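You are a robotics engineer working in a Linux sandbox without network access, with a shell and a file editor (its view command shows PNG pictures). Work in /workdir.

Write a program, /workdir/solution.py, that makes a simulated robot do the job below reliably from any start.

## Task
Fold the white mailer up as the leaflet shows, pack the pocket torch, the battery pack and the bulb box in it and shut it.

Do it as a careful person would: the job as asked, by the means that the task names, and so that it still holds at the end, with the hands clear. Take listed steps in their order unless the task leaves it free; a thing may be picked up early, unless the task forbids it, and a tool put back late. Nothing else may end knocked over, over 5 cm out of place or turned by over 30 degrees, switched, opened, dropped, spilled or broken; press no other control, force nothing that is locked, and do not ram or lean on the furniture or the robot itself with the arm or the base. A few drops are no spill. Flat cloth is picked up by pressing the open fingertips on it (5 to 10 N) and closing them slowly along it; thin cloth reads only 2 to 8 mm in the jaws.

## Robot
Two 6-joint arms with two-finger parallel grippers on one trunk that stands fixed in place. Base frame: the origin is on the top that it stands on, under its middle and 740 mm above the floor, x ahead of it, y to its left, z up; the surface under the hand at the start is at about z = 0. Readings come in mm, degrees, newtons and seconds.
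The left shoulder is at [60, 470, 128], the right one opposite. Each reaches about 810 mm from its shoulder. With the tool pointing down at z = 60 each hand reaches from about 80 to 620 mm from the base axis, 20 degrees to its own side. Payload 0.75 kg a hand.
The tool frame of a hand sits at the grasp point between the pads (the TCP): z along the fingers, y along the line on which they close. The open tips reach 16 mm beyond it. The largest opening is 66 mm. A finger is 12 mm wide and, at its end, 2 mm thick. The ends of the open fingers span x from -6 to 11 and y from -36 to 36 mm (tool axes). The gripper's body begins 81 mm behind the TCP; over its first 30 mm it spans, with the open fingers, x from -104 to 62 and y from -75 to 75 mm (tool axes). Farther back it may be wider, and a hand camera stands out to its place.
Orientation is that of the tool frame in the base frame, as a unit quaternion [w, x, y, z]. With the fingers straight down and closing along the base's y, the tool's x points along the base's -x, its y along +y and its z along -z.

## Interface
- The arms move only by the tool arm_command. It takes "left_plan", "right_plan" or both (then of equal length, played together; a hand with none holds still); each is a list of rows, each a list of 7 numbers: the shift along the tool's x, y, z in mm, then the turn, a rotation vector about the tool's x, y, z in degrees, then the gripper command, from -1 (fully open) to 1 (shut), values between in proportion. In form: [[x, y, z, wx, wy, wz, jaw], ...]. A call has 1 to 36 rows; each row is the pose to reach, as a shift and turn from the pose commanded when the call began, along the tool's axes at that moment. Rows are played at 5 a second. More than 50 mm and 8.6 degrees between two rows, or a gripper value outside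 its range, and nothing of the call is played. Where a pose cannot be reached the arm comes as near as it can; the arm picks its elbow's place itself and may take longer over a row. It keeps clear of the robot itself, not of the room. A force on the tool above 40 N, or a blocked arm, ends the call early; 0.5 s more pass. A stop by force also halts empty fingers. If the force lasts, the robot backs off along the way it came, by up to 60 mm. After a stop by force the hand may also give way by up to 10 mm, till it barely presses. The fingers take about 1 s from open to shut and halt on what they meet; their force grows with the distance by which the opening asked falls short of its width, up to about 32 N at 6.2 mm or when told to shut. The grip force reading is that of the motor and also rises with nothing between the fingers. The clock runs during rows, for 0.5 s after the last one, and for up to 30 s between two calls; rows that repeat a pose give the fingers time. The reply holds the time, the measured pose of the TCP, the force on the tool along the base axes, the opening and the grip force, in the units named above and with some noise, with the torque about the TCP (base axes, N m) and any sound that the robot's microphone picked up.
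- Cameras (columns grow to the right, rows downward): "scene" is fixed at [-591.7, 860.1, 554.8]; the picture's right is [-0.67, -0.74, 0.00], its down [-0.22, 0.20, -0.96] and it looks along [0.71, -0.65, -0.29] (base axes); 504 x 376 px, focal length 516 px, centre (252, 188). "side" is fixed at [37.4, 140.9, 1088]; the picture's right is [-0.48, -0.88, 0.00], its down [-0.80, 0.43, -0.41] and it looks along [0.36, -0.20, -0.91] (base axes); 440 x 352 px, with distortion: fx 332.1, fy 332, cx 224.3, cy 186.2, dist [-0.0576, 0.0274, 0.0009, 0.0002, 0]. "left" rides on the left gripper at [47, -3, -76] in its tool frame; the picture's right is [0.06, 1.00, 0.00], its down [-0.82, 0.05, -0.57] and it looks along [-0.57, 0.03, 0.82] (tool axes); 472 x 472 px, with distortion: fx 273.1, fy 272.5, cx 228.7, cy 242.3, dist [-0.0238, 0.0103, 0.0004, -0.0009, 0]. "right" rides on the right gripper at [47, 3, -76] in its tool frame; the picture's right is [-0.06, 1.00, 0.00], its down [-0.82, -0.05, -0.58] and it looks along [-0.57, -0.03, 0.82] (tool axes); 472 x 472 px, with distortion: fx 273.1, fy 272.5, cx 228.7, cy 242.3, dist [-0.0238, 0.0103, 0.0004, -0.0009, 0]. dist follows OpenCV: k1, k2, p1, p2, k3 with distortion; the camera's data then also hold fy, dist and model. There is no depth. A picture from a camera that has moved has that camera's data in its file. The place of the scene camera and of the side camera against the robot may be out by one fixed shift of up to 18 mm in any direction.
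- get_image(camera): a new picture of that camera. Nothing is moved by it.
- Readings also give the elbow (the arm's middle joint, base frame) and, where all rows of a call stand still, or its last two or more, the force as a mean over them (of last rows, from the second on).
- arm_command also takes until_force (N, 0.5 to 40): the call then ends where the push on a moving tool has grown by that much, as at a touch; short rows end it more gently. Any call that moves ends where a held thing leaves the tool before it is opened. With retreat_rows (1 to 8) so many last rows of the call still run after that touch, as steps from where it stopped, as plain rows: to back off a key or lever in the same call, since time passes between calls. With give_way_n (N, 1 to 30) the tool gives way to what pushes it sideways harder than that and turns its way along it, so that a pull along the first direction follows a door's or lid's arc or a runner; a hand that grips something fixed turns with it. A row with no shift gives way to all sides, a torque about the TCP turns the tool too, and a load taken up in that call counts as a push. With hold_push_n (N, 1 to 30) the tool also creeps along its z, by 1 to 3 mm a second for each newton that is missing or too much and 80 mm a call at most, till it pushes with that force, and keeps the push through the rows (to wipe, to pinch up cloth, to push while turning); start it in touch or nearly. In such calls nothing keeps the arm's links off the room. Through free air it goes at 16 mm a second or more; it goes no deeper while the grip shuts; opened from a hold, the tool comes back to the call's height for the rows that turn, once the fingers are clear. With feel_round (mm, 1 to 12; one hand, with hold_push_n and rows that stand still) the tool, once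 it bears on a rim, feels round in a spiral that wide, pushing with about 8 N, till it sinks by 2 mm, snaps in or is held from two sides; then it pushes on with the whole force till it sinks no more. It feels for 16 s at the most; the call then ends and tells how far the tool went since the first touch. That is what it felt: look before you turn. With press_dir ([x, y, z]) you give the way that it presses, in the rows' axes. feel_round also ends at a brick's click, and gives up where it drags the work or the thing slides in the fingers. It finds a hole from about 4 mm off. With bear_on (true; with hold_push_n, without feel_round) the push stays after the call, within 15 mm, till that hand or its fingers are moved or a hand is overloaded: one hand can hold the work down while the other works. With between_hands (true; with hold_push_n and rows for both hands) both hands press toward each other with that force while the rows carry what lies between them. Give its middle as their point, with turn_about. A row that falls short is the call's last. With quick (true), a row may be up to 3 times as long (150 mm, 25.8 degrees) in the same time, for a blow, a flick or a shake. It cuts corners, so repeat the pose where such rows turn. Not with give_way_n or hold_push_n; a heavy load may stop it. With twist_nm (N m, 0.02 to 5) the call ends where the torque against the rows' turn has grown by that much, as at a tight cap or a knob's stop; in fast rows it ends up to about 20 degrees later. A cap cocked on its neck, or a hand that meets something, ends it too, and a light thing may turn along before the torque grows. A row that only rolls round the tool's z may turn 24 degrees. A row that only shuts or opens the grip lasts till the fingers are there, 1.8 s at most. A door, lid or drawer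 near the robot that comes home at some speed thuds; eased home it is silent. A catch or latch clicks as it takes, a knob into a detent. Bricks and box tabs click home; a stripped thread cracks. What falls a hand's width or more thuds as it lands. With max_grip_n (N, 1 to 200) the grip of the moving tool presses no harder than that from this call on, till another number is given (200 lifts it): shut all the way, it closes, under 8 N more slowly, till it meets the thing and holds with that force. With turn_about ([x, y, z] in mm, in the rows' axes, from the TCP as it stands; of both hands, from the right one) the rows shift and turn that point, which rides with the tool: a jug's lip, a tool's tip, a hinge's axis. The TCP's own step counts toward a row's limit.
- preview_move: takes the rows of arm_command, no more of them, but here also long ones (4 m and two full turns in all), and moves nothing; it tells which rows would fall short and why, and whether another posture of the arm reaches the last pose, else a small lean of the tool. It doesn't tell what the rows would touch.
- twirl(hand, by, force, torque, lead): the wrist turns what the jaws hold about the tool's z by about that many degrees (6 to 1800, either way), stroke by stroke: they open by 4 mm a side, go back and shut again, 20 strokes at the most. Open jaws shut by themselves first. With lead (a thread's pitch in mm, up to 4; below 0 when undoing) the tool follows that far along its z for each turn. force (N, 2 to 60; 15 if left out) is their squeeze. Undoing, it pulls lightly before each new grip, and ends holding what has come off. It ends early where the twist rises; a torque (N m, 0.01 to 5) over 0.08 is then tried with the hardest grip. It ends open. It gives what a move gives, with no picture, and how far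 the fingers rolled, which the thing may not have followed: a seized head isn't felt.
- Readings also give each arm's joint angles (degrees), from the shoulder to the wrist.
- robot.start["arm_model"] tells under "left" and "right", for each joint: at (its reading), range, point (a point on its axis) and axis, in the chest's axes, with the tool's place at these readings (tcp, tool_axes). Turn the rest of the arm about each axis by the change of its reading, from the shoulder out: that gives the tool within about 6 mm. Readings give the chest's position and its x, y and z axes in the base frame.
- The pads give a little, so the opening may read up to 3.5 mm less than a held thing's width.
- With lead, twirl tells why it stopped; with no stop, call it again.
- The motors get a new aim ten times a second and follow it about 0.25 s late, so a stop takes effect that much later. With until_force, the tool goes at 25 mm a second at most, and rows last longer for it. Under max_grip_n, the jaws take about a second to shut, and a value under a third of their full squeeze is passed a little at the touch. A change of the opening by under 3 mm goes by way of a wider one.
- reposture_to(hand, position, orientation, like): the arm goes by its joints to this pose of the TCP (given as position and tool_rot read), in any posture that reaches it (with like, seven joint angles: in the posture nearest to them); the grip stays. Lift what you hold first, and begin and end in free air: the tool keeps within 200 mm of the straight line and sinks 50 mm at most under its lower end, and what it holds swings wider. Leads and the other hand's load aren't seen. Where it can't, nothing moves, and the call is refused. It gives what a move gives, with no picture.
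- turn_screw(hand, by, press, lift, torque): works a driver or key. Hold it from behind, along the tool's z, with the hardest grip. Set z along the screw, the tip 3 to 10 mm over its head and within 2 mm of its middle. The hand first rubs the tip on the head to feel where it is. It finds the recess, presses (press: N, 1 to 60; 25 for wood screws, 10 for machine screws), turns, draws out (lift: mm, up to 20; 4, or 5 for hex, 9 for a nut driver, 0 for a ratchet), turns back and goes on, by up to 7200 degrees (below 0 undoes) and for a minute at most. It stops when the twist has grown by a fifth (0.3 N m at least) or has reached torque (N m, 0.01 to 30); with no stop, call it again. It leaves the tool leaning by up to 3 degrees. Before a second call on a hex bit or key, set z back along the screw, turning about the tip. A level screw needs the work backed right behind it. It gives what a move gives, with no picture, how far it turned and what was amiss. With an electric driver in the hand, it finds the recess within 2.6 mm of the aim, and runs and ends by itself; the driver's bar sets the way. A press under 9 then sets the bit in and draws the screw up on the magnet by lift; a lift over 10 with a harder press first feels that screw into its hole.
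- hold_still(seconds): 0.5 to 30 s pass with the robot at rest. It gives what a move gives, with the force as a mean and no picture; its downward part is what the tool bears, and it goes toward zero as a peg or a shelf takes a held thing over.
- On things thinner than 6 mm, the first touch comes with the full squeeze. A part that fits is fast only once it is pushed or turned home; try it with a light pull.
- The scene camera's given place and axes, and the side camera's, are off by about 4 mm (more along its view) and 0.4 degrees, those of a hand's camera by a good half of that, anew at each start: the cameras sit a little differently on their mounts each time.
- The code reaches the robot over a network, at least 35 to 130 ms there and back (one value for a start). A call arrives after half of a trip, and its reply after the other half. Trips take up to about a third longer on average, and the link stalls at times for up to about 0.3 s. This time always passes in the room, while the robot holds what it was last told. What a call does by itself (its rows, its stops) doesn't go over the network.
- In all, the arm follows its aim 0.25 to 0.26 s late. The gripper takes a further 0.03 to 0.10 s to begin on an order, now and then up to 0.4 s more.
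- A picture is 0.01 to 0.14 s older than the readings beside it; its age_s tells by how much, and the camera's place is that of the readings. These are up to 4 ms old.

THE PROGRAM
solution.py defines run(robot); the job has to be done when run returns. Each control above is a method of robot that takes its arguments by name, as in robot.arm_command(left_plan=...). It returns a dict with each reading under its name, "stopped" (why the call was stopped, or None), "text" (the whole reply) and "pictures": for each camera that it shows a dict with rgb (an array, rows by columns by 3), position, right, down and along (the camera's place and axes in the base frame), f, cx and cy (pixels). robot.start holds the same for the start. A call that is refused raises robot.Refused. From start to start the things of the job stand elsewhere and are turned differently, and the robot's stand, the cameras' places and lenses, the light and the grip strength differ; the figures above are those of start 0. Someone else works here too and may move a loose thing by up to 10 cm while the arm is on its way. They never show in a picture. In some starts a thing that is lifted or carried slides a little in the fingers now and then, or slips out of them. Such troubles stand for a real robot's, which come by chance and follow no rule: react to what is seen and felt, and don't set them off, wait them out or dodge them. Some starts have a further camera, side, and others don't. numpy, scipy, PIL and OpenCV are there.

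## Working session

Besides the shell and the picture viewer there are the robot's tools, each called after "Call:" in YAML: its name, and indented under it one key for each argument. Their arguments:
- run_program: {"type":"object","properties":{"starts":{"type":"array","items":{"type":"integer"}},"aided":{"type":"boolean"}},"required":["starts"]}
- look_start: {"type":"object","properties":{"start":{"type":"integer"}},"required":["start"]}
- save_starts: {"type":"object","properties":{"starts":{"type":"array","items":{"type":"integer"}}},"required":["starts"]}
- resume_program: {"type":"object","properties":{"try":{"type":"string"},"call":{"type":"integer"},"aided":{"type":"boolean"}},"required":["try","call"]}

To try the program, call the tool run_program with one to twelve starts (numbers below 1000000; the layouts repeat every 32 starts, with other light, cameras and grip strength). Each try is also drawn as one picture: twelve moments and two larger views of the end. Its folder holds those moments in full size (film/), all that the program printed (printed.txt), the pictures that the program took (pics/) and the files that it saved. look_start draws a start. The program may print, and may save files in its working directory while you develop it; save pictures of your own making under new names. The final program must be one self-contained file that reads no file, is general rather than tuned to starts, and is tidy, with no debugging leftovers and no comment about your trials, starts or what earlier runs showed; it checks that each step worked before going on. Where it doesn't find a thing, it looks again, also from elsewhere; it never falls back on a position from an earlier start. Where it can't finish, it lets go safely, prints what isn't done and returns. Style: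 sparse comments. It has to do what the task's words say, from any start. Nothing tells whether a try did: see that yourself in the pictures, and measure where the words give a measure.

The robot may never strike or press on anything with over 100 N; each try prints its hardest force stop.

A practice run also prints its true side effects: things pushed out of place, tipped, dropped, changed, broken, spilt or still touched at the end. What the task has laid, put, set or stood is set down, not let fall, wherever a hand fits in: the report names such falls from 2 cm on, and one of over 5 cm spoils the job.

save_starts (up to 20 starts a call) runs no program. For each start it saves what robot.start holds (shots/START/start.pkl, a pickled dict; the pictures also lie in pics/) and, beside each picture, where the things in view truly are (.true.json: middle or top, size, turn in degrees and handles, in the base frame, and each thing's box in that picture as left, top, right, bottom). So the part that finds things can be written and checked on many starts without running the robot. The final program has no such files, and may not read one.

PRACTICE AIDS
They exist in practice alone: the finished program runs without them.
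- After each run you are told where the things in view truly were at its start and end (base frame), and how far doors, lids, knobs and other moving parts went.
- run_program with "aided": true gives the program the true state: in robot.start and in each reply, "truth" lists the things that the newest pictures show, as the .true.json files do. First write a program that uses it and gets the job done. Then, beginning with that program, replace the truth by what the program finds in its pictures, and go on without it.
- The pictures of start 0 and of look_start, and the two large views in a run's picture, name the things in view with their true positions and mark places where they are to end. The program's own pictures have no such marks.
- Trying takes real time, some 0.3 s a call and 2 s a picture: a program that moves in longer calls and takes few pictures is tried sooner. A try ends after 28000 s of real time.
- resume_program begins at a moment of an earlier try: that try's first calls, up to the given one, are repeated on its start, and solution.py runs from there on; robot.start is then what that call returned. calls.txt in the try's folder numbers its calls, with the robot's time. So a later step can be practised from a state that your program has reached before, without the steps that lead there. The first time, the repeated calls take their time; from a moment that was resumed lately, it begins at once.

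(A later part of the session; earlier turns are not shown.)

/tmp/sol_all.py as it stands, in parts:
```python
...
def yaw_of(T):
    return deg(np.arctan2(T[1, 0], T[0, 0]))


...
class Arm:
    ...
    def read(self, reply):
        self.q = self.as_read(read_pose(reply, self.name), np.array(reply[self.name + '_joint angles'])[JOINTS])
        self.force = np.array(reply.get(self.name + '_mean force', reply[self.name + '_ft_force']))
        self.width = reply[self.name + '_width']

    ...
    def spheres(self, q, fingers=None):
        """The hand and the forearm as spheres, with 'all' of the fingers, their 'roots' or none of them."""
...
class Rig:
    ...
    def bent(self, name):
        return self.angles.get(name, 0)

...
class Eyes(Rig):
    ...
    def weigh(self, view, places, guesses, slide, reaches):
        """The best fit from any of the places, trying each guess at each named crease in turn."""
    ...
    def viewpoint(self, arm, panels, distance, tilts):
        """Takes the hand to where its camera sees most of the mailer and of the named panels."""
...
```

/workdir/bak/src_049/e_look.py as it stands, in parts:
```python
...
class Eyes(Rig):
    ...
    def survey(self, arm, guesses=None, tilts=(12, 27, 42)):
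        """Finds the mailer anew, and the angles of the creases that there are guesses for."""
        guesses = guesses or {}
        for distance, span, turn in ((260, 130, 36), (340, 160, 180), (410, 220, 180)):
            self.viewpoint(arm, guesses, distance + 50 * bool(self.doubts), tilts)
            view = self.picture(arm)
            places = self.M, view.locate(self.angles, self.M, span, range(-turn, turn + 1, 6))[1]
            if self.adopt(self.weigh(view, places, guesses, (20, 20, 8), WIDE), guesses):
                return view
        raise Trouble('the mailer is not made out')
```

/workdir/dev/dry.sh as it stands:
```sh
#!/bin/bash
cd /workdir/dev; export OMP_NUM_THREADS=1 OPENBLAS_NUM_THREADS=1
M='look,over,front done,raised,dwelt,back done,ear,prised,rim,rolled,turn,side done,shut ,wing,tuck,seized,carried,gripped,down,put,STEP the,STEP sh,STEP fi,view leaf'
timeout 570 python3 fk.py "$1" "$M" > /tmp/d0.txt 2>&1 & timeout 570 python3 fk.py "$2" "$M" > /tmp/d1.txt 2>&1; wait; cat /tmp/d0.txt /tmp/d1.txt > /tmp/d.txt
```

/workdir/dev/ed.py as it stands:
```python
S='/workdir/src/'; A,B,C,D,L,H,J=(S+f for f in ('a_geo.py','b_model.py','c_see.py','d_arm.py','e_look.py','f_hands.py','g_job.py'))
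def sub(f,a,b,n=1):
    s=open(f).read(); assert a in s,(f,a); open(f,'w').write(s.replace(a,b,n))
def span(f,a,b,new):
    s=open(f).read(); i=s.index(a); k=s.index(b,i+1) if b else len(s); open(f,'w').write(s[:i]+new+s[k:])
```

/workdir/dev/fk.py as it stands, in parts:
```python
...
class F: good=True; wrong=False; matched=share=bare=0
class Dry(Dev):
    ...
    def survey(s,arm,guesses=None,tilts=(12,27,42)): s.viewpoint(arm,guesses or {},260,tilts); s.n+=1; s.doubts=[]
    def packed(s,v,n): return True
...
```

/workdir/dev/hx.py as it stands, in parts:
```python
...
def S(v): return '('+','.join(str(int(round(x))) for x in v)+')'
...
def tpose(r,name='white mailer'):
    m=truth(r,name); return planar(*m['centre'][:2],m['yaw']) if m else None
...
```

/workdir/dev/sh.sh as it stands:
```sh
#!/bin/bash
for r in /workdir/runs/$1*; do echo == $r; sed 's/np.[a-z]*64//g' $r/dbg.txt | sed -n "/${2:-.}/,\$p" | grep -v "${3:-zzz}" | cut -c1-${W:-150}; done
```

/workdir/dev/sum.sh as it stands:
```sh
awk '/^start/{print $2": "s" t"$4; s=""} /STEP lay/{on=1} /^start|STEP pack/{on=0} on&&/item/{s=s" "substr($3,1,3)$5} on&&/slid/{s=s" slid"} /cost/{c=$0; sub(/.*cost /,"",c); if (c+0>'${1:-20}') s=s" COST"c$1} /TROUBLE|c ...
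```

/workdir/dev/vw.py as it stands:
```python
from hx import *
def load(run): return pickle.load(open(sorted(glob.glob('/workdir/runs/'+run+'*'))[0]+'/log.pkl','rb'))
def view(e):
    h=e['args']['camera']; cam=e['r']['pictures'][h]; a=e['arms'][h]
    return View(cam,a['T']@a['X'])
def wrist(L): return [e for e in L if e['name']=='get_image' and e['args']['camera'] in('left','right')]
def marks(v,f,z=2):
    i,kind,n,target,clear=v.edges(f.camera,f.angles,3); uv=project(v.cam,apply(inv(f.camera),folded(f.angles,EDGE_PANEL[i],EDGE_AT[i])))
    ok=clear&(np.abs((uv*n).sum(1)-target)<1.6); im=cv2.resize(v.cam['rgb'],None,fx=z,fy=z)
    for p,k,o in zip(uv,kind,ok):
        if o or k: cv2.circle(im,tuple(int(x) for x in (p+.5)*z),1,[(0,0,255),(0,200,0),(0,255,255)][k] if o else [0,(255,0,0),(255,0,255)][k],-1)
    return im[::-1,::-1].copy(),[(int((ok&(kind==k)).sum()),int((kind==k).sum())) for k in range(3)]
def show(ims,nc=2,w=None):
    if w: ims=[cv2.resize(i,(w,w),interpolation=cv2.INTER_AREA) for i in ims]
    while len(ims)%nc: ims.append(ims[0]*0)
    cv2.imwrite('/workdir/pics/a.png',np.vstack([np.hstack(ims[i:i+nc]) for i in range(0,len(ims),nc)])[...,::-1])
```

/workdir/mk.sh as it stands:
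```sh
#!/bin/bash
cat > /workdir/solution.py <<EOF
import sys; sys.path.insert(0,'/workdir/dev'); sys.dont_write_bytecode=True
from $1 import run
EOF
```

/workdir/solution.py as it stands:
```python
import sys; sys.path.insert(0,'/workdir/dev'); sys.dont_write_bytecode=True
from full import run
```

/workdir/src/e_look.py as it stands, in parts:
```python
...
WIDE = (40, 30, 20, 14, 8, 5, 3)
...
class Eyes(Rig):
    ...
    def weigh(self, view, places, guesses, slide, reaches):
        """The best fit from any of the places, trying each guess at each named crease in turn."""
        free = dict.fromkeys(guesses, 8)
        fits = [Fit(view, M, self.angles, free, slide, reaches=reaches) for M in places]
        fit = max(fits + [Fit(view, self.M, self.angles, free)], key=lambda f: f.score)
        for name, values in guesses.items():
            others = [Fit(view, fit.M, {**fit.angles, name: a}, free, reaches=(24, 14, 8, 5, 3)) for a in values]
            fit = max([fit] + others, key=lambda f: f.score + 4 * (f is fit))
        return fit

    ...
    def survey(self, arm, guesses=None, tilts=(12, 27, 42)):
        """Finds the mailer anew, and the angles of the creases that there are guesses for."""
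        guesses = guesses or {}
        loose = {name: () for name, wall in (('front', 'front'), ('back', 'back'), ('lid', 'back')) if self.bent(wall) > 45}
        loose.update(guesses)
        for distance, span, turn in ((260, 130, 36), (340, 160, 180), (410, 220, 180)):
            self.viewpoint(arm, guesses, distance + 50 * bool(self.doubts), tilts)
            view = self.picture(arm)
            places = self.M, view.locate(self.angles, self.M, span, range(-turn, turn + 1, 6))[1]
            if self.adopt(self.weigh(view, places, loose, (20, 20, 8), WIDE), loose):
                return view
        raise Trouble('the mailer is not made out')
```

```bash
cd /workdir/dev; W=170 sh sh.sh 054_start40 'STEP lay' | head -22; grep -n "packed\|def survey" -A3 fk.py fake.py | head -30; python3 - <<'EOF'
from vw import *
L=load('054_start40')
j=pickle.load(open(sorted(glob.glob('/workdir/runs/054_start40/mark_*.pkl'),key=len)[0],'rb'))
for e in L:
    if 44<=e['n']<=66 and 'left_position' in e['r']:
        a=e['arms']['right']; j.right.opening=a['width']; P=j.right.spheres(a['q'],'all'); F=j.fixtures; D=cdist(P[:,:3],F[:,:3])-P[:,3:]-F[:,3]; i,k=np.unravel_index(D.argmin(),D.shape)
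        print(e['n'],e['name'][:5],S(a['q']),S(a['T'][:3,3]),'clear %.0f'%D.min(),i,S(P[i]),S(F[k]), 'x',a['T'][:3,0].round(1))
EOF
```

```text
== /workdir/runs/054_start40
 32 STEP laying the blank ready: M(3,-1,0) r(-99,-282,299) e(0,0,2) F(5,-1,3) clock 43
 34 look 582 0.82 0.00 : M(5,-2,0)
 44 item battery pack: (190,-335) err(-1,5,0)
  48 !!  right hand out of reach, approached as far as the arm can: row 4 (row 4: the arm would meet the robot's body; short by 6.0 mm and 0.0 degrees)
 49 TROUBLE a move fell short: M(5,-2,0) r(-173,-141,12) e(0,0,0) F(1,0,3)
 52 REFUSED it found no way there; nothing moved [ 17.  -13.  151.4  33.5  51.6  49.8] [ 17.  -13.1 151.5  33.4  51.6  49.9]: M(5,-2,0) l(393,326,221) e(1,1,0) F(0,0,-4)
 54 STEP laying the blank ready: M(5,-2,0) r(-175,-164,62) e(0,-1,0) F(1,1,-4) clock 71
 56 look 445 0.83 0.00 : M(4,3,0)
 60 item battery pack: (190,-335) err(-2,5,0)
 65 gripped 29.0: M(4,3,0) r(-175,-134,2) e(-1,2,-1) F(1,0,4)
 71 down 29.0: M(4,3,0) r(-104,-249,4) e(0,0,-1) F(1,-1,2) poc(322,89,9,116,1) bat(-100,-249,11,-110,0) bul(-37,-363,8,-47,0)
 74 item battery pack: (315,-380) err(-1,3,0)
 74 view steps [ 48.2  18.5   0.    0.    0.  -38.6 -37.   -4.    0. ]: M(4,3,0)
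 74 work 1 cost 0: M(4,3,0)
 80 look 90 0.83 0.00 : M(3,0,0)
 82 slid: M(9,0,0) r(6,53,2) e(6,-1,0) F(-10,1,16)
 87 look 639 0.82 0.00 : M(3,0,0)
 87 view steps [  0.    0.    0.    0.    0.  -38.8 -40.7 -10.4   0. ]: M(3,0,0)
 87 work 1 cost -1: M(3,0,0)
 90 work hold [   0.    54.  -136.5] 20 180 cost 1: M(3,0,0)
 95 look 38 0.59 0.00 : M(2,0,0)
fk.py:46:    def survey(s,arm,guesses=None,tilts=(12,27,42)): s.viewpoint(arm,guesses or {},260,tilts); s.n+=1; s.doubts=[]
fk.py:47:    def packed(s,v,n): return True
fk.py-48-    def grip(s,arm,opening,**k):
fk.py-49-        fr=sys._getframe(1); arm.fw=0
fk.py-50-        if opening==0 and fr.f_code.co_name=='seize': arm.fw=2.3+2*fr.f_locals['inward']
45 arm_c (17,-15,151,33,54,51) (194,-343,36) clear 48 14 (172,-368,56,18) (60,-470,0,95) x [-0.5  0.8  0.4]
46 arm_c (17,-16,151,32,54,52) (196,-343,38) clear 50 0 (178,-404,132,27) (60,-470,90,65) x [-0.5  0.8  0.4]
47 arm_c (17,-16,151,33,54,51) (195,-343,36) clear 49 14 (173,-368,57,18) (60,-470,0,95) x [-0.5  0.8  0.4]
48 arm_c (17,-13,151,34,52,50) (196,-343,25) clear 45 15 (179,-380,73,26) (60,-470,0,95) x [-0.5  0.8  0.4]
50 repos (17,-13,151,34,52,50) (196,-344,25) clear 45 15 (179,-380,73,26) (60,-470,0,95) x [-0.5  0.8  0.4]
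51 arm_c (17,-13,152,34,52,50) (195,-344,25) clear 45 15 (179,-380,73,26) (60,-470,0,95) x [-0.5  0.8  0.4]
52 arm_c (17,-13,152,33,52,50) (195,-344,25) clear 44 15 (178,-381,73,26) (60,-470,0,95) x [-0.5  0.8  0.4]
53 arm_c (16,-13,152,34,51,49) (196,-343,24) clear 39 15 (174,-384,71,26) (60,-470,0,95) x [-0.5  0.8  0.4]
54 arm_c (10,-21,146,28,66,52) (209,-363,75) clear 56 15 (186,-403,123,26) (60,-470,90,65) x [-0.5  0.8  0.4]
55 repos (19,17,111,71,97,41) (295,-190,166) clear 154 7 (421,-339,211,40) (618,-310,132,20) x [-0.2  0.1  1. ]
57 repos (30,-26,146,18,59,76) (195,-340,75) clear 59 15 (167,-372,126,26) (60,-470,90,65) x [-0.6  0.8  0.2]
58 arm_c (30,-25,147,18,59,77) (194,-341,71) clear 57 15 (167,-372,122,26) (60,-470,90,65) x [-0.5  0.8  0.2]
59 arm_c (30,-26,147,18,59,76) (194,-342,74) clear 57 15 (166,-374,125,26) (60,-470,90,65) x [-0.6  0.8  0.2]
61 arm_c (29,-20,151,20,50,72) (194,-342,38) clear 50 14 (168,-364,59,18) (60,-470,0,95) x [-0.6  0.8  0.2]
62 arm_c (30,-20,151,20,50,73) (195,-341,40) clear 52 14 (170,-363,61,18) (60,-470,0,95) x [-0.6  0.8  0.2]
63 arm_c (30,-20,151,19,50,73) (193,-342,37) clear 50 14 (168,-363,59,18) (60,-470,0,95) x [-0.5  0.8  0.2]
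64 arm_c (30,-16,152,21,45,70) (192,-341,18) clear 43 15 (170,-370,69,26) (60,-470,0,95) x [-0.6  0.8  0.2]
65 arm_c (30,-15,152,21,44,70) (192,-341,17) clear 46 0 (166,-385,118,27) (60,-470,90,65) x [-0.6  0.8  0.2]
66 arm_c (30,-24,148,18,56,75) (193,-342,62) clear 61 0 (165,-386,163,27) (60,-470,90,65) x [-0.6  0.8  0.2]
```

```bash
cd /workdir/dev; python3 - <<'EOF'
s=open('fk.py').read()
s=s.replace("s.viewpoint(arm,guesses or {},260,tilts); s.n+=1; s.doubts=[]\n    def packed(s,v,n): return True","s.viewpoint(arm,guesses or {},260,tilts); s.n+=1; s.doubts=[]; return type('V',(),dict(find=lambda *a:[(0,s.M)]))()")
open('fk.py','w').write(s)
EOF
./dry.sh '[9]' '[12]'; sh sum.sh; grep -n "TROUBLE\|Error" /tmp/d.txt | head -20
cat > te.py <<'EOF'
# replays every real survey picture of a run through the current survey code (catches slips in code that the dry run fakes)
from vw import *
L=load('052_start1'); j=pickle.load(open('/workdir/runs/052_start1/mark_141.pkl' if 0 else sorted(glob.glob('/workdir/runs/052_start1/mark_*.pkl'))[0],'rb')); j.log=[]
j.viewpoint=lambda *a:None; j.note=lambda w:print(w)
for n,g in ((212,{'back':(35,70,88),'tuck':(20,)}),(432,None),(435,None),(534,None),(547,{'lid':(),'wing+':(0,50,95)}),(584,{'lid':(),'tuck':(20,56)}),(603,{'lid':(),'tuck':(20,)}),(697,{**WALLS,'lid':(50,65)})):
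    e=[x for x in L if x['n']==n][0]; j.M,j.angles=e['M'],dict(e['ang']); j.picture=lambda a:view(e)
    if n in (432,435,534,547): j.angles.update(back=84,lid=0)
    try: Job.survey(j,j.right,g)
    except Trouble as t: print(t)
    d=inv(j.M)@tpose(e['r']); print('   ',n,S([*d[:2,3],yaw_of(d)]),{k:round(e['ta'][k]) for k in ('front','back','lid')})
EOF
python3 te.py
```

```text
9:     close 15 left -4 STEP finding the things poc(318,93) poc(525,205) bat(334,-423) bat(225,-500) slid slid slid COST27:235 COST27:276 COST26:327 COST27:358 t801
12:  poc(327,112) poc(390,205) bul(424,-448) bul(525,-500) slid slid slid slid slid COST27:277 COST27:318 COST27:369 COST24:400 t861
look 550 0.82 0.00 front~88 back~0 tuck~-0
    212 (2,-2,1) {'front': 88, 'back': 0, 'lid': 0}
look 219 0.77 0.01 front~91 back~80 lid~4
    432 (0,2,1) {'front': 87, 'back': 84, 'lid': 0}
look 206 0.78 0.00 front~87 back~83 lid~1
    435 (-1,-3,1) {'front': 87, 'back': 84, 'lid': 0}
look 166 0.75 0.02 front~96 back~76 lid~5
    534 (0,7,0) {'front': 87, 'back': 84, 'lid': 0}
look 136 0.53 0.02 front~89 back~83 lid~3 wing+~-1
    547 (-4,0,0) {'front': 87, 'back': 84, 'lid': 0}
look 136 0.62 0.02 front~87 back~91 lid~-0 tuck~16
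    584 (0,-1,0) {'front': 87, 'back': 90, 'lid': 1}
look 144 0.75 0.01 front~88 back~89 lid~2 tuck~57
    603 (-1,-3,1) {'front': 87, 'back': 89, 'lid': 1}
look 186 0.66 0.00 front~86 back~92 lid~82
    697 (0,-3,0) {'front': 87, 'back': 91, 'lid': 91}
```

```bash
cd /workdir/dev; cat > /tmp/e.py <<'EOF'
import sys; sys.path.insert(0,'/workdir/dev')
from ed import *
sub(L,"""        loose = {name: () for name, wall in (('front', 'front'), ('back', 'back'), ('lid', 'back')) if self.bent(wall) > 45}
        loose.update(guesses)
""","")
sub(L,"self.weigh(view, places, loose, (20, 20, 8), WIDE), loose)","self.weigh(view, places, guesses, (20, 20, 8), WIDE), guesses)")
sub(L,"""        free = dict.fromkeys(guesses, 8)
""","""        free = {name: 2 for name, wall in (('front', 'front'), ('back', 'back'), ('lid', 'back')) if self.bent(wall) > 45}
        free.update(dict.fromkeys(guesses, 8))
""")
EOF
python3 /tmp/e.py; sed -i "s/{k:round(e\['ta'\]\[k\]) for k in ('front','back','lid')}/{k:(round(e['ta'][k]),round(j.bent(k))) for k in ('front','back','lid')}/" te.py; python3 te.py;  ./dry.sh '[8]' '[15]'; sh sum.sh; cd ..; ./mk.sh full
```

```text
look 550 0.82 0.00 back~0 tuck~-0
    212 (2,-2,1) {'front': (88, 88), 'back': (0, 0), 'lid': (0, 0)}
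look 208 0.74 0.01 
    432 (0,2,1) {'front': (87, 91), 'back': (84, 81), 'lid': (0, 2)}
look 213 0.79 0.00 
    435 (-1,-3,1) {'front': (87, 87), 'back': (84, 83), 'lid': (0, 1)}
look 144 0.80 0.02 
    534 (0,1,0) {'front': (87, 89), 'back': (84, 83), 'lid': (0, 0)}
look 135 0.53 0.02 lid~2 wing+~-1
    547 (-4,0,0) {'front': (87, 89), 'back': (84, 83), 'lid': (0, 2)}
look 125 0.59 0.03 lid~1 tuck~14
    584 (1,0,1) {'front': (87, 89), 'back': (90, 89), 'lid': (1, 1)}
look 145 0.76 0.01 lid~1 tuck~57
    603 (-1,-3,1) {'front': (87, 88), 'back': (89, 89), 'lid': (1, 1)}
look 186 0.66 0.00 front~86 back~92 lid~82
    697 (0,-3,0) {'front': (87, 86), 'back': (91, 92), 'lid': (91, 82)}
8:  bat(192,-331) bat(240,-395) slid slid slid slid COST27:241 COST27:282 COST26:333 COST25:364 t805
15:  bat(416,-280) bat(225,-425) bul(313,-386) bul(630,-455) slid bat(225,-425) bat(240,-485) slid slid slid slid slid COST27:299 COST27:340 COST26:392 COST27:423 t892
```

Call:
run_program:
  starts: [73,76,72,79]
  aided: true

```text
start 73: the program ran to its end; ended at 1058 s after 634 calls; force stops 0; side effects: none; picture: runs/055_start73/film.png
truly, at the start (base frame, mm): white mailer middle [175.0, -313.0, 2.0], turned -5.0 degrees; pocket torch middle [318.0, 93.0, 9.0], turned -18.0 degrees; white mailer inside top [175.0, -309.0, 3.0], turned -5.0 degrees; battery pack middle [334.0, -423.0, 8.0], turned -133.0 degrees; bulb box middle [426.0, -396.0, 8.0], turned 92.0 degrees; driver block middle [453.0, 440.0, 13.0], turned -90.0 degrees; lens disc middle [358.0, 435.0, 9.0], turned -90.0 degrees; alloy thumb nut middle [433.0, 380.0, 9.0], turned 90.0 degrees; lens disc middle [358.0, 360.0, 9.0], turned -90.0 degrees; reflector cup middle [278.0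, 435.0, 12.0], turned -90.0 degrees; white mailer right front ear middle [275.0, -405.0, 2.0], turned to -0.0 degrees (shut 90.0, open 0.0); alloy thumb nut middle [483.0, 335.0, 9.0], turned 90.0 degrees; reflector cup middle [278.0, 360.0, 12.0], turned -90.0 degrees; white mailer right inner wall middle [363.0, -330.0, 2.0], turned to 0.0 degrees (shut 90.0, open 0.0); white mailer right wall top middle [329.0, -327.0, 2.0], turned to 0.0 degrees (shut 90.0, open 0.0); white mailer right outer wall middle [294.0, -324.0, 2.0], turned to -0.0 degrees (shut 90.0, open 0.0)
truly, at the end (base frame, mm): white mailer middle [232.0, 46.0, 2.0], turned 82.0 degrees; pocket torch middle [217.0, 61.0, 12.0], turned -97.0 degrees; white mailer inside top [228.0, 47.0, 3.0], turned 82.0 degrees; battery pack middle [265.0, 65.0, 11.0], turned 81.0 degrees; bulb box middle [245.0, 0.0, 11.0], turned 172.0 degrees; lens disc middle [358.0, 360.0, 9.0], turned -90.0 degrees; lens disc middle [358.0, 435.0, 9.0], turned -90.0 degrees; reflector cup middle [278.0, 360.0, 12.0], turned -90.0 degrees; alloy thumb nut middle [433.0, 380.0, 9.0], turned 90.0 degrees; reflector cup middle [278.0, 435.0, 12.0], turned -90.0 degrees; lens disc middle [358.0, 285.0, 9.0], turned -90.0 degrees; reflector cup middle [278.0, 285.0, 12.0], turned -90.0 degrees; driver block middle [453.0, 440.0, 13.0], turned -90.0 degrees; switch cap middle [438.0, 285.0, 8.0], turned -90.0 degrees; lamp module middle [208.0, 360.0, 8.0], turned -90.0 degrees; alloy thumb nut middle [483.0, 335.0, 9.0], turned 90.0 degrees
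truly, parts that move: white mailer right front ear turns from 90 (shut) to 0 (open) degrees: -0 at the start, -27.9 to 147 on the way, 89.5 at the end; white mailer right inner wall turns from 90 (shut) to 0 (open) degrees: 0 at the start, 0 to 104 on the way, 97.4 at the end; white mailer right wall top turns from 90 (shut) to 0 (open) degrees: 0 at the start, -0.4 to 91.1 on the way, 81.9 at the end; white mailer right outer wall turns from 90 (shut) to 0 (open) degrees: -0 at the start, -0.1 to 90.4 on the way, 89.6 at the end; white mailer back wall turns from 90 (shut) to 0 (open) degrees: -0 at the start, -0.1 to 145 on the way, 91.2 at the end; white mailer lid turns from 90 (shut) to 0 (open) degrees: -0 at the start, -4.9 to 57.9 on the way, 27.5 at the end; white mailer left back ear turns from 90 (shut) to 0 (open) degrees: 0 at the start, -19.9 to 141.2 on the way, 89.5 at the end; white mailer right back ear turns from 90 (shut) to 0 (open) degrees: 0 at the start, -19.9 to 136.2 on the way, 89.4 at the end
At shutting: stopped (right hand): the held thing left the tool; the commanded pose is now the measured one
The mailer is folded, packed and shut.

start 76: the program ran to its end; ended at 1115 s after 708 calls; force stops 1, the hardest at 40 N; side effects: none; picture: runs/055_start76/film.png
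truly, at the start (base frame, mm): white mailer middle [260.0, -274.0, 2.0], turned 102.0 degrees; pocket torch middle [327.0, 112.0, 9.0], turned 44.0 degrees; white mailer inside top [256.0, -275.0, 3.0], turned 102.0 degrees; battery pack middle [484.0, -382.0, 8.0], turned 121.0 degrees; bulb box middle [424.0, -448.0, 8.0], turned 13.0 degrees; white mailer right inner wall middle [220.0, -90.0, 2.0], turned to 0.0 degrees (shut 90.0, open 0.0); white mailer right wall top middle [227.0, -123.0, 2.0], turned to 0.0 degrees (shut 90.0, open 0.0); white mailer right front ear middle [318.0, -151.0, 2.0], turned to -0.0 degrees (shut 90.0, open 0.0); white mailer right outer wall middle [235.0, -157.0, 2.0], turned to -0.0 degrees (shut 90.0, open 0.0); white mailer left inner wall middle [300.0, -459.0, 2.0], turned to 0.0 degrees (shut 90.0, open 0.0); white mailer left wall top middle [293.0, -426.0, 2.0], turned to 0.0 degrees (shut 90.0, open 0.0); white mailer left front ear middle [363.0, -362.0, 2.0], turned to -0.0 degrees (shut 90.0, open 0.0); white mailer left outer wall middle [285.0, -392.0, 2.0], turned to -0.0 degrees (shut 90.0, open 0.0); white mailer right back ear middle [156.0, -186.0, 2.0], turned to 0.0 degrees (shut 90.0, open 0.0); white mailer left back ear middle [202.0, -397.0, 2.0], turned to 0.0 degrees (shut 90.0, open 0.0); white mailer front wall middle [342.0, -257.0, 2.0], turned to 0.0 degrees (shut 90.0, open 0.0)
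truly, at the end (base frame, mm): white mailer middle [305.0, 48.0, 2.0], turned 90.0 degrees; pocket torch middle [277.0, 60.0, 12.0], turned 89.0 degrees; white mailer inside top [301.0, 48.0, 3.0], turned 90.0 degrees; battery pack middle [323.0, 72.0, 11.0], turned 85.0 degrees; bulb box middle [319.0, 8.0, 11.0], turned 0.0 degrees; reflector cup middle [328.0, 360.0, 12.0], turned -90.0 degrees; reflector cup middle [328.0, 435.0, 12.0], turned -90.0 degrees; lens disc middle [408.0, 360.0, 9.0], turned -90.0 degrees; lens disc middle [408.0, 435.0, 9.0], turned -90.0 degrees; reflector cup middle [328.0, 285.0, 12.0], turned -90.0 degrees; lens disc middle [408.0, 285.0, 9.0], turned -90.0 degrees; alloy thumb nut middle [483.0, 380.0, 9.0], turned 90.0 degrees; driver block middle [503.0, 440.0, 13.0], turned -90.0 degrees; switch cap middle [488.0, 285.0, 8.0], turned -90.0 degrees; alloy thumb nut middle [533.0, 335.0, 9.0], turned 90.0 degrees; white mailer right wall top middle [305.0, 133.0, 65.0], turned to 80.1 degrees (shut 90.0, open 0.0)
truly, parts that move: white mailer right inner wall turns from 90 (shut) to 0 (open) degrees: 0 at the start, 0 to 110.5 on the way, 99.1 at the end; white mailer right wall top turns from 90 (shut) to 0 (open) degrees: 0 at the start, -0.4 to 93.9 on the way, 80.1 at the end; white mailer right front ear turns from 90 (shut) to 0 (open) degrees: -0 at the start, -27.9 to 144.6 on the way, 89.5 at the end; white mailer right outer wall turns from 90 (shut) to 0 (open) degrees: -0 at the start, -0.1 to 90.4 on the way, 89.6 at the end; white mailer left inner wall turns from 90 (shut) to 0 (open) degrees: 0 at the start, 0 to 110.7 on the way, 97.9 at the end; white mailer left wall top turns from 90 (shut) to 0 (open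) degrees: 0 at the start, -0.6 to 93 on the way, 81.3 at the end; white mailer left front ear turns from 90 (shut) to 0 (open) degrees: -0 at the start, -27.9 to 145.9 on the way, 89.5 at the end; white mailer left outer wall turns from 90 (shut) to 0 (open) degrees: -0 at the start, -0.1 to 90.4 on the way, 89.6 at the end
At laying the blank ready: stopped in row 35 (right hand): the force on the tool passed its limit at 40 N (the readings are from after the stop); the commanded pose is now the measured one
The mailer is folded, packed and shut.

start 72: the program ran to its end; ended at 1105 s after 690 calls; force stops 0; side effects: none; picture: runs/055_start72/film.png
truly, at the start (base frame, mm): white mailer middle [242.0, -116.0, 2.0], turned 39.0 degrees; pocket torch middle [437.0, 149.0, 9.0], turned 155.0 degrees; white mailer inside top [240.0, -113.0, 3.0], turned 39.0 degrees; battery pack middle [192.0, -331.0, 8.0], turned -56.0 degrees; bulb box middle [438.0, -428.0, 8.0], turned -8.0 degrees; lens disc middle [408.0, 435.0, 9.0], turned -90.0 degrees; reflector cup middle [328.0, 435.0, 12.0], turned -90.0 degrees; driver block middle [503.0, 440.0, 13.0], turned -90.0 degrees; lens disc middle [408.0, 360.0, 9.0], turned -90.0 degrees; alloy thumb nut middle [483.0, 380.0, 9.0], turned 90.0 degrees; reflector cup middle [328.0, 360.0, 12.0], turned -90.0 degrees; lamp module middle [258.0, 435.0, 8.0], turned -90.0 degrees; lamp module middle [258.0, 360.0, 8.0], turned -90.0 degrees; lens disc middle [408.0, 285.0, 9.0], turned -90.0 degrees; alloy thumb nut middle [533.0, 335.0, 9.0], turned 90.0 degrees; reflector cup middle [328.0, 285.0, 12.0], turned -90.0 degrees
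truly, at the end (base frame, mm): white mailer middle [306.0, 45.0, 2.0], turned 89.0 degrees; pocket torch middle [272.0, 55.0, 12.0], turned 93.0 degrees; white mailer inside top [302.0, 45.0, 3.0], turned 89.0 degrees; battery pack middle [319.0, 66.0, 11.0], turned -85.0 degrees; bulb box middle [314.0, 5.0, 11.0], turned 0.0 degrees; reflector cup middle [328.0, 360.0, 12.0], turned -90.0 degrees; reflector cup middle [328.0, 435.0, 12.0], turned -90.0 degrees; lens disc middle [408.0, 360.0, 9.0], turned -90.0 degrees; lens disc middle [408.0, 435.0, 9.0], turned -90.0 degrees; lamp module middle [258.0, 360.0, 8.0], turned -90.0 degrees; reflector cup middle [328.0, 285.0, 12.0], turned -90.0 degrees; lamp module middle [258.0, 435.0, 8.0], turned -90.0 degrees; lens disc middle [408.0, 285.0, 9.0], turned -90.0 degrees; alloy thumb nut middle [483.0, 380.0, 9.0], turned 90.0 degrees; lamp module middle [258.0, 285.0, 8.0], turned -90.0 degrees; driver block middle [503.0, 440.0, 13.0], turned -90.0 degrees
truly, parts that move: white mailer back wall turns from 90 (shut) to 0 (open) degrees: -0 at the start, -0.1 to 144.7 on the way, 91.2 at the end; white mailer left back ear turns from 90 (shut) to 0 (open) degrees: 0 at the start, -19 to 143.7 on the way, 89.5 at the end; white mailer left outer wall turns from 90 (shut) to 0 (open) degrees: -0 at the start, -0.4 to 90.4 on the way, 89.6 at the end; white mailer front wall turns from 90 (shut) to 0 (open) degrees: 0 at the start, 0 to 146.9 on the way, 85.4 at the end; white mailer left wall top turns from 90 (shut) to 0 (open) degrees: 0 at the start, -0.5 to 92 on the way, 83.6 at the end; white mailer left front ear turns from 90 (shut) to 0 (open) degrees: -0 at the start, -27.9 to 144.3 on the way, 89.4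 at the end; white mailer left inner wall turns from 90 (shut) to 0 (open) degrees: 0 at the start, 0 to 99.3 on the way, 95.7 at the end; white mailer left lid wing turns from 90 (shut) to 0 (open) degrees: 0 at the start, 0 to 165.6 on the way, 95.3 at the end
At laying the blank ready: a move fell short
At the tuck flap: the mailer is not where it was
At the right wing: a wing does not stay folded
The mailer is folded, packed and shut.

start 79: the program ran to its end; ended at 1098 s after 704 calls; force stops 0; side effects: none; picture: runs/055_start79/film.png
truly, at the start (base frame, mm): white mailer middle [230.0, -99.0, 2.0], turned -92.0 degrees; pocket torch middle [414.0, 149.0, 9.0], turned -25.0 degrees; white mailer inside top [234.0, -99.0, 3.0], turned -92.0 degrees; battery pack middle [415.0, -280.0, 8.0], turned 153.0 degrees; bulb box middle [313.0, -386.0, 8.0], turned 17.0 degrees; driver block middle [453.0, 440.0, 13.0], turned -90.0 degrees; lens disc middle [358.0, 435.0, 9.0], turned -90.0 degrees; alloy thumb nut middle [433.0, 380.0, 9.0], turned 90.0 degrees; lens disc middle [358.0, 360.0, 9.0], turned -90.0 degrees; reflector cup middle [278.0, 435.0, 12.0], turned -90.0 degrees; alloy thumb nut middle [483.0, 335.0, 9.0], turned 90.0 degrees; reflector cup middle [278.0, 360.0, 12.0], turned -90.0 degrees; lens disc middle [358.0, 285.0, 9.0], turned -90.0 degrees; switch cap middle [438.0, 285.0, 8.0], turned -90.0 degrees; lamp module middle [208.0, 435.0, 8.0], turned -90.0 degrees; lamp module middle [208.0, 360.0, 8.0], turned -90.0 degrees
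truly, at the end (base frame, mm): white mailer middle [304.0, 52.0, 2.0], turned 90.0 degrees; pocket torch middle [278.0, 67.0, 12.0], turned -92.0 degrees; white mailer inside top [300.0, 52.0, 3.0], turned 90.0 degrees; battery pack middle [327.0, 77.0, 11.0], turned 86.0 degrees; bulb box middle [320.0, 13.0, 11.0], turned 0.0 degrees; lens disc middle [358.0, 360.0, 9.0], turned -90.0 degrees; lens disc middle [358.0, 435.0, 9.0], turned -90.0 degrees; reflector cup middle [278.0, 360.0, 12.0], turned -90.0 degrees; reflector cup middle [278.0, 435.0, 12.0], turned -90.0 degrees; alloy thumb nut middle [433.0, 380.0, 9.0], turned 90.0 degrees; lens disc middle [358.0, 285.0, 9.0], turned -90.0 degrees; reflector cup middle [278.0, 285.0, 12.0], turned -90.0 degrees; driver block middle [453.0, 440.0, 13.0], turned -90.0 degrees; lamp module middle [208.0, 360.0, 8.0], turned -90.0 degrees; switch cap middle [438.0, 285.0, 8.0], turned -90.0 degrees; lamp module middle [208.0, 435.0, 8.0], turned -90.0 degrees
truly, parts that move: white mailer right outer wall turns from 90 (shut) to 0 (open) degrees: -0 at the start, -0.1 to 90.4 on the way, 89.6 at the end; white mailer right wall top turns from 90 (shut) to 0 (open) degrees: 0 at the start, -1 to 87.4 on the way, 79.5 at the end; white mailer right back ear turns from 90 (shut) to 0 (open) degrees: 0 at the start, -13.5 to 142 on the way, 89.5 at the end; white mailer right front ear turns from 90 (shut) to 0 (open) degrees: -0 at the start, -33.4 to 140.4 on the way, 89.5 at the end; white mailer right inner wall turns from 90 (shut) to 0 (open) degrees: 0 at the start, 0 to 100.4 on the way, 99.7 at the end; white mailer back wall turns from 90 (shut) to 0 (open) degrees: -0 at the start, -0 to 142.6 on the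 way, 91.2 at the end; white mailer front wall turns from 90 (shut) to 0 (open) degrees: 0 at the start, 0 to 148.3 on the way, 87.8 at the end; white mailer left outer wall turns from 90 (shut) to 0 (open) degrees: -0 at the start, -0.1 to 90.4 on the way, 89.7 at the end
At shutting: the lid does not stay shut
The mailer is folded, packed and shut.
```

```bash
cd /workdir/dev; W=190 sh sh.sh 055_start73 'STEP the left wing' ; W=190 sh sh.sh 055_start79 'STEP shutting'
```

```text
== /workdir/runs/055_start73
483 STEP the left wing: M(0,4,0) r(-4,-7,184) e(1,-1,-2) F(2,-2,1) clock 806
485 look 200 0.77 0.02 : M(-1,2,0)
485 work [15  1] cost 2: M(-1,2,0)
489 look 52 0.51 0.01 : M(-1,2,0)
491 seized 8.6: M(0,2,0) r(-84,-17,46) e(1,1,2) F(-1,1,2)
493 carried: M(-2,0,0) r(-86,-19,46) e(-1,-1,2) F(-6,5,-1)
495 look 166 0.74 0.02 lid~0 wing+~0: M(-1,2,-1)
496 work [ 0 90 15] cost 6: M(0,2,-1)
502 look 47 0.64 0.02 : M(-1,1,0)
503 wing over: lid=-4 w+=172 M(-2,-2,0) l(35,52,119) e(1,-5,2) F(5,3,2)
507 wing done: back=91 lid=-1 w+=101 M(-2,-1,0) l(123,70,136) e(-2,-2,3) F(-3,-2,-3)
511 look 89 0.46 0.03 lid~7 wing+~103: M(0,1,0)
511 STEP the tuck flap: M(0,1,0) l(53,-55,173) e(0,0,3) F(0,0,0) clock 859
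518 look 155 0.67 0.01 : M(-1,1,0)
518 work [-30   1] cost 23: M(-1,1,0)
525 look 75 0.63 0.00 : M(0,1,0)
527 seized 8.8: M(1,1,0) l(86,-18,41) e(0,0,-4) F(-7,-7,-1)
529 carried: M(0,-1,0) l(85,-19,41) e(0,-1,-4) F(-7,-7,0)
531 look 137 0.59 0.02 lid~-0 tuck~21: M(0,2,0)
531 work [40  1] cost 17: M(0,2,0)
538 look 166 0.80 0.03 : M(2,0,0)
543 tuck over 2.0: back=87 lid=-5 tuck=97 M(1,3,-1) t1 r(0,61,167) e(-1,-8,5) F(2,-2,3)
546 tuck done: lid=7 tuck=61 M(2,-1,0) t1 r(-56,-23,203) e(-1,-3,0) F(-4,7,-1)
550 look 154 0.69 0.01 lid~1 tuck~63: lid=4 M(0,1,0)
550 STEP the right wing: M(0,1,0) r(-34,-101,146) e(1,0,2) F(0,-1,2) clock 923
552 look 156 0.74 0.01 lid~1 wing-~-1: M(0,1,0)
553 work [  0 -90 -15] cost 8: M(0,1,0)
560 look 65 0.69 0.00 : M(2,-1,0)
561 wing over: w-=160 M(5,-3,0) r(-36,44,116) e(-2,-3,-1) F(-5,3,2)
565 wing done: w-=95 M(5,-3,0) r(-125,60,132) e(0,1,-1) F(4,-3,-3)
570 look 152 0.87 0.01 lid~1 wing-~95: tuck=63 M(1,-1,0)
570 STEP shutting: M(1,-1,0) r(-84,-69,142) e(1,1,-1) F(-3,3,0) clock 962
576 look 220 0.69 0.01 lid~1 tuck~63: lid=2 tuck=56 M(0,0,0)
576 work [ 0 90 45] cost 13: M(0,0,0)
581 look 157 0.76 0.00 : M(2,-2,0)
582 shut 1 w33.9: lid=3 tuck=59 M(2,-2,0) r(0,41,180) e(0,1,3) F(1,2,3)
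583 shut 2 w39.8: lid=8 tuck=66 M(2,-2,0) r(0,35,171) e(0,-1,6) F(0,0,3)
584 shut 3 w44.2: lid=11 tuck=86 M(2,-2,0) r(1,29,158) e(1,1,9) F(1,1,6)
585 shut 4 w40.3: back=91 lid=17 tuck=108 M(2,-3,0) r(1,10,142) e(2,-3,11) F(-3,2,4)
586 shut 5 w41.2: lid=24 tuck=115 M(2,-3,0) r(1,1,131) e(2,-5,15) F(-2,2,6)
587 shut 6 w40.8: lid=36 M(2,-3,0) r(1,-11,121) e(2,-8,17) F(-2,2,6)
  588 !! stopped in row 4 (right hand): the held thing left the tool; the commanded pose is now the measured one
  589 !! stopped (right hand): the held thing left the tool; the commanded pose is now the measured one
590 TROUBLE stopped (right hand): the held thing left the tool; the commanded pose is now the measured one: lid=54 tuck=100 M(2,12,-1) r(0,-16,106) e(0,0,0) F(1,-1,1)
596 STEP shutting: lid=39 tuck=67 M(-7,14,0) r(-41,-26,141) e(0,0,-1) F(6,-5,-1) clock 1002
600 look 179 0.61 0.00 lid~40 tuck~60: lid=33 M(0,0,0)
600 work [ 0 90 30] cost -0: M(0,0,0)
605 look 52 0.30 0.01 : M(0,0,0)
606 shut 1 w32.7: lid=36 tuck=69 M(0,1,0) r(0,-34,145) e(0,-2,3) F(2,-2,4)
607 shut 2 w40.2: lid=46 M(1,25,-2) r(0,-27,132) e(0,-2,1) F(7,-7,3)
608 shut 3 w42.7: lid=54 M(3,45,-5) r(-1,-19,120) e(-1,-2,0) F(6,-4,1)
609 shut 4 w40.7: lid=56 M(4,53,-5) r(0,-14,116) e(0,-3,0) F(7,-6,1)
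610 shut 5 w39.7: M(5,57,-6) r(0,-11,114) e(0,-3,0) F(6,-6,2)
611 shut 6 w39.7: M(5,58,-6) r(1,-10,114) e(0,-2,0) F(3,-3,2)
613 shut 7 w39.8: tuck=70 M(5,61,-7) r(-1,-17,104) e(0,-1,2) F(-7,5,1)
614 shut 8 w39.8: lid=54 tuck=75 M(6,62,-7) r(1,-22,93) e(0,-1,2) F(-7,6,1)
615 shut 9 w39.8: tuck=78 M(6,63,-7) r(-1,-26,85) e(-1,-2,2) F(-7,7,1)
617 shut 10 w39.8: tuck=81 M(6,64,-7) r(0,-27,78) e(0,-2,2) F(-7,6,1)
618 shut 11 w61.6: lid=32 tuck=67 M(6,65,-7) r(-1,-36,66) e(-1,-1,0) F(-8,8,0)
619 shut 12 w61.6: M(6,65,-7) r(0,-37,59) e(-1,2,-5) F(8,-9,-1)
620 shut 13 w61.6: M(6,65,-7) r(-1,-43,60) e(-1,1,-5) F(8,-7,-2)
621 shut 14 w61.6: M(6,65,-7) r(0,-45,57) e(-1,1,-5) F(8,-7,-2)
622 shut 15 w61.6: M(6,65,-7) r(0,-46,55) e(-1,1,-4) F(3,-2,1)
624 above -7.8: M(6,65,-7) r(-3,-44,46) e(-4,3,-12) F(-1,0,1)
626 shut done: M(6,65,-7) r(1,-45,78) e(0,2,-5) F(1,-1,-3)
630 look 122 0.59 0.04 front~70 back~91 lid~90: lid=28 M(1,1,0)
== /workdir/runs/055_start79
639 STEP shutting: M(0,4,0) r(-88,-73,144) e(1,0,-1) F(-4,4,0) clock 1001
645 look 234 0.81 0.01 lid~-1 tuck~58: M(1,5,0)
645 work [  0 -90  30] cost 5: M(1,5,0)
651 look 103 0.91 0.00 : M(-2,7,0)
652 shut 1 w32.0: M(-2,7,0) r(-1,40,180) e(0,0,1) F(1,1,3)
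653 shut 2 w40.1: lid=5 tuck=76 M(-2,7,0) r(-1,30,165) e(-1,-1,1) F(1,0,3)
654 shut 3 w43.1: lid=10 tuck=93 M(-2,7,0) r(-1,22,151) e(-1,-1,2) F(0,0,5)
655 shut 4 w41.1: lid=18 tuck=105 M(-1,6,0) r(1,7,139) e(0,-3,6) F(-5,2,2)
656 shut 5 w42.5: lid=25 tuck=115 M(0,5,0) r(1,0,126) e(1,-2,7) F(-6,4,3)
657 shut 6 w41.9: lid=36 M(0,5,0) r(1,-10,117) e(1,-3,9) F(-5,4,3)
659 shut 7 w41.4: lid=47 M(-1,6,0) r(0,-18,105) e(0,-3,10) F(-5,5,3)
660 shut 8 w40.8: lid=58 M(-1,6,0) r(0,-25,93) e(0,-6,9) F(-7,5,4)
661 shut 9 w40.4: lid=66 M(-2,9,0) r(-1,-27,83) e(-1,-7,7) F(-8,6,3)
663 shut 10 w40.8: lid=71 tuck=114 M(-2,12,0) r(-1,-25,76) e(-2,-5,6) F(-7,6,2)
664 shut 11 w62.7: tuck=102 M(0,16,-1) r(3,-28,67) e(1,2,6) F(-11,10,2)
665 shut 12 w62.5: lid=81 tuck=97 M(0,15,-1) r(2,-36,61) e(2,4,1) F(10,-9,1)
666 shut 13 w62.5: lid=86 tuck=93 M(0,14,0) r(0,-41,58) e(2,5,-1) F(9,-8,1)
667 shut 14 w62.4: lid=90 tuck=89 M(0,13,0) r(0,-45,57) e(2,4,0) F(9,-7,0)
668 shut 15 w62.4: M(1,12,0) r(1,-45,56) e(3,4,2) F(1,-3,7)
670 above 1.7: M(1,12,0) r(1,-45,56) e(3,4,2) F(1,0,8)
672 shut done: M(1,12,0) r(0,-45,74) e(1,4,-5) F(0,0,-4)
676 look 199 0.77 0.01 front~87 back~92 lid~72: M(0,6,1)
677 TROUBLE the lid does not stay shut: M(0,6,1) r(-120,-2,135) e(-2,1,-3) F(-3,2,1)
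681 STEP shutting: M(0,6,1) r(-133,-26,184) e(-2,-1,1) F(-8,8,-3) clock 1062
683 look 221 0.74 0.00 lid~79 tuck~84: M(0,6,1)
683 work [ 0 90 45] cost 6: M(0,6,1)
688 look 161 0.68 0.00 : M(0,6,1)
689 shut 1 w61.8: M(0,6,1) r(0,-42,60) e(0,0,-3) F(7,-7,-2)
690 shut 2 w61.8: M(0,6,1) r(-1,-45,56) e(-1,0,-4) F(8,-8,-2)
691 shut 3 w62.2: M(0,6,1) r(1,-47,58) e(1,-1,3) F(7,-7,0)
692 shut 4 w62.2: M(0,6,1) r(2,-48,58) e(2,-1,6) F(1,-1,4)
694 above 5.3: M(0,6,1) r(2,-47,57) e(2,-1,5) F(-2,1,11)
696 shut done: M(0,6,1) r(-1,-45,74) e(-1,1,-3) F(0,0,-4)
700 look 258 0.76 0.00 front~88 back~91 lid~92: M(2,7,1)
```

View /workdir/runs/055_start73/film.png

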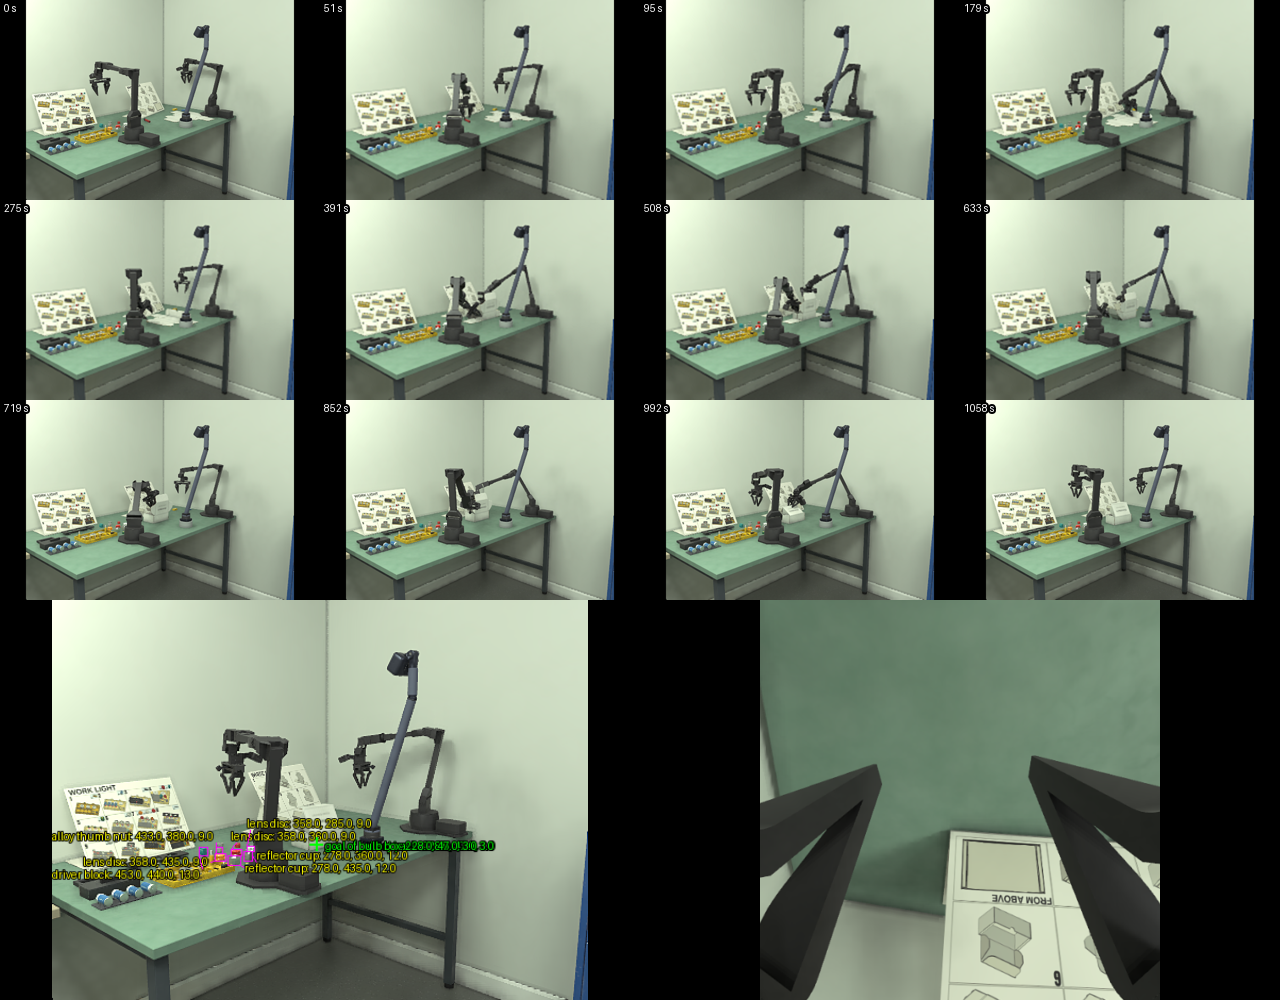

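```bash
cd /workdir/dev; cat > mk7.py <<'EOF'
# mk7.py run:n,run:n cols size  -> overlays of the belief after that picture
import sys
from vw import *
ims=[]
for it in sys.argv[1].split(','):
    run,n=it.split(':'); L=load(run); e=[x for x in L if x['n']==int(n)][0]; nx=[x for x in L if x['n']==e['n']+1][0]
    v=view(e); f=Fit(v,nx['M'],nx['ang']); im,c=marks(v,f); cv2.putText(im,it,(4,30),0,1,(255,0,0),2); ims.append(im); print(it,c,f.matched,round(f.share,2),round(f.bare,2))
show(ims,int(sys.argv[2]),int(sys.argv[3]))
EOF
grep -h "^... above\|^... look.*lid~[6-9][0-9]" ../runs/05[25]*/dbg.txt ../runs/049*/dbg.txt ../runs/05[01]*/dbg.txt| cut -c1-100; python3 mk7.py 055_start73:630,055_start79:676,055_start79:700,052_start1:697 2 600
```

```text
691 above 0.6: M(1,4,-2) r(0,-45,56) e(4,3,6) F(-4,4,9)
697 look 184 0.66 0.00 front~86 back~92 lid~82: M(-1,-3,0)
678 above 2.0: M(3,4,-2) r(0,-44,62) e(3,-1,9) F(1,-1,12)
684 look 231 0.66 0.00 front~87 back~91 lid~85: w+=-32 M(4,-4,-1)
624 above -7.8: M(6,65,-7) r(-3,-44,46) e(-4,3,-12) F(-1,0,1)
630 look 122 0.59 0.04 front~70 back~91 lid~90: lid=28 M(1,1,0)
697 above -3.4: lid=91 tuck=88 M(-1,14,0) r(-1,-43,55) e(2,2,0) F(1,-1,7)
703 look 171 0.81 0.00 front~88 back~93 lid~84: M(1,3,0)
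670 above 1.7: M(1,12,0) r(1,-45,56) e(3,4,2) F(1,0,8)
676 look 199 0.77 0.01 front~87 back~92 lid~72: M(0,6,1)
683 look 221 0.74 0.00 lid~79 tuck~84: M(0,6,1)
694 above 5.3: M(0,6,1) r(2,-47,57) e(2,-1,5) F(-2,1,11)
700 look 258 0.76 0.00 front~88 back~91 lid~92: M(2,7,1)
961 look 156 0.67 0.00 lid~83: M(3,8,0)
968 look 211 0.73 0.00 lid~83 tuck~82: M(5,10,1)
998 look 176 0.71 0.00 lid~84: M(5,9,0)
055_start73:630 [(3, 38), (118, 200), (0, 60)] 121 0.59 0.04
055_start79:676 [(1, 11), (190, 248), (8, 27)] 199 0.77 0.01
055_start79:700 [(13, 14), (212, 279), (36, 50)] 263 0.77 0.0
052_start1:697 [(4, 11), (159, 240), (23, 50)] 185 0.66 0.0
```

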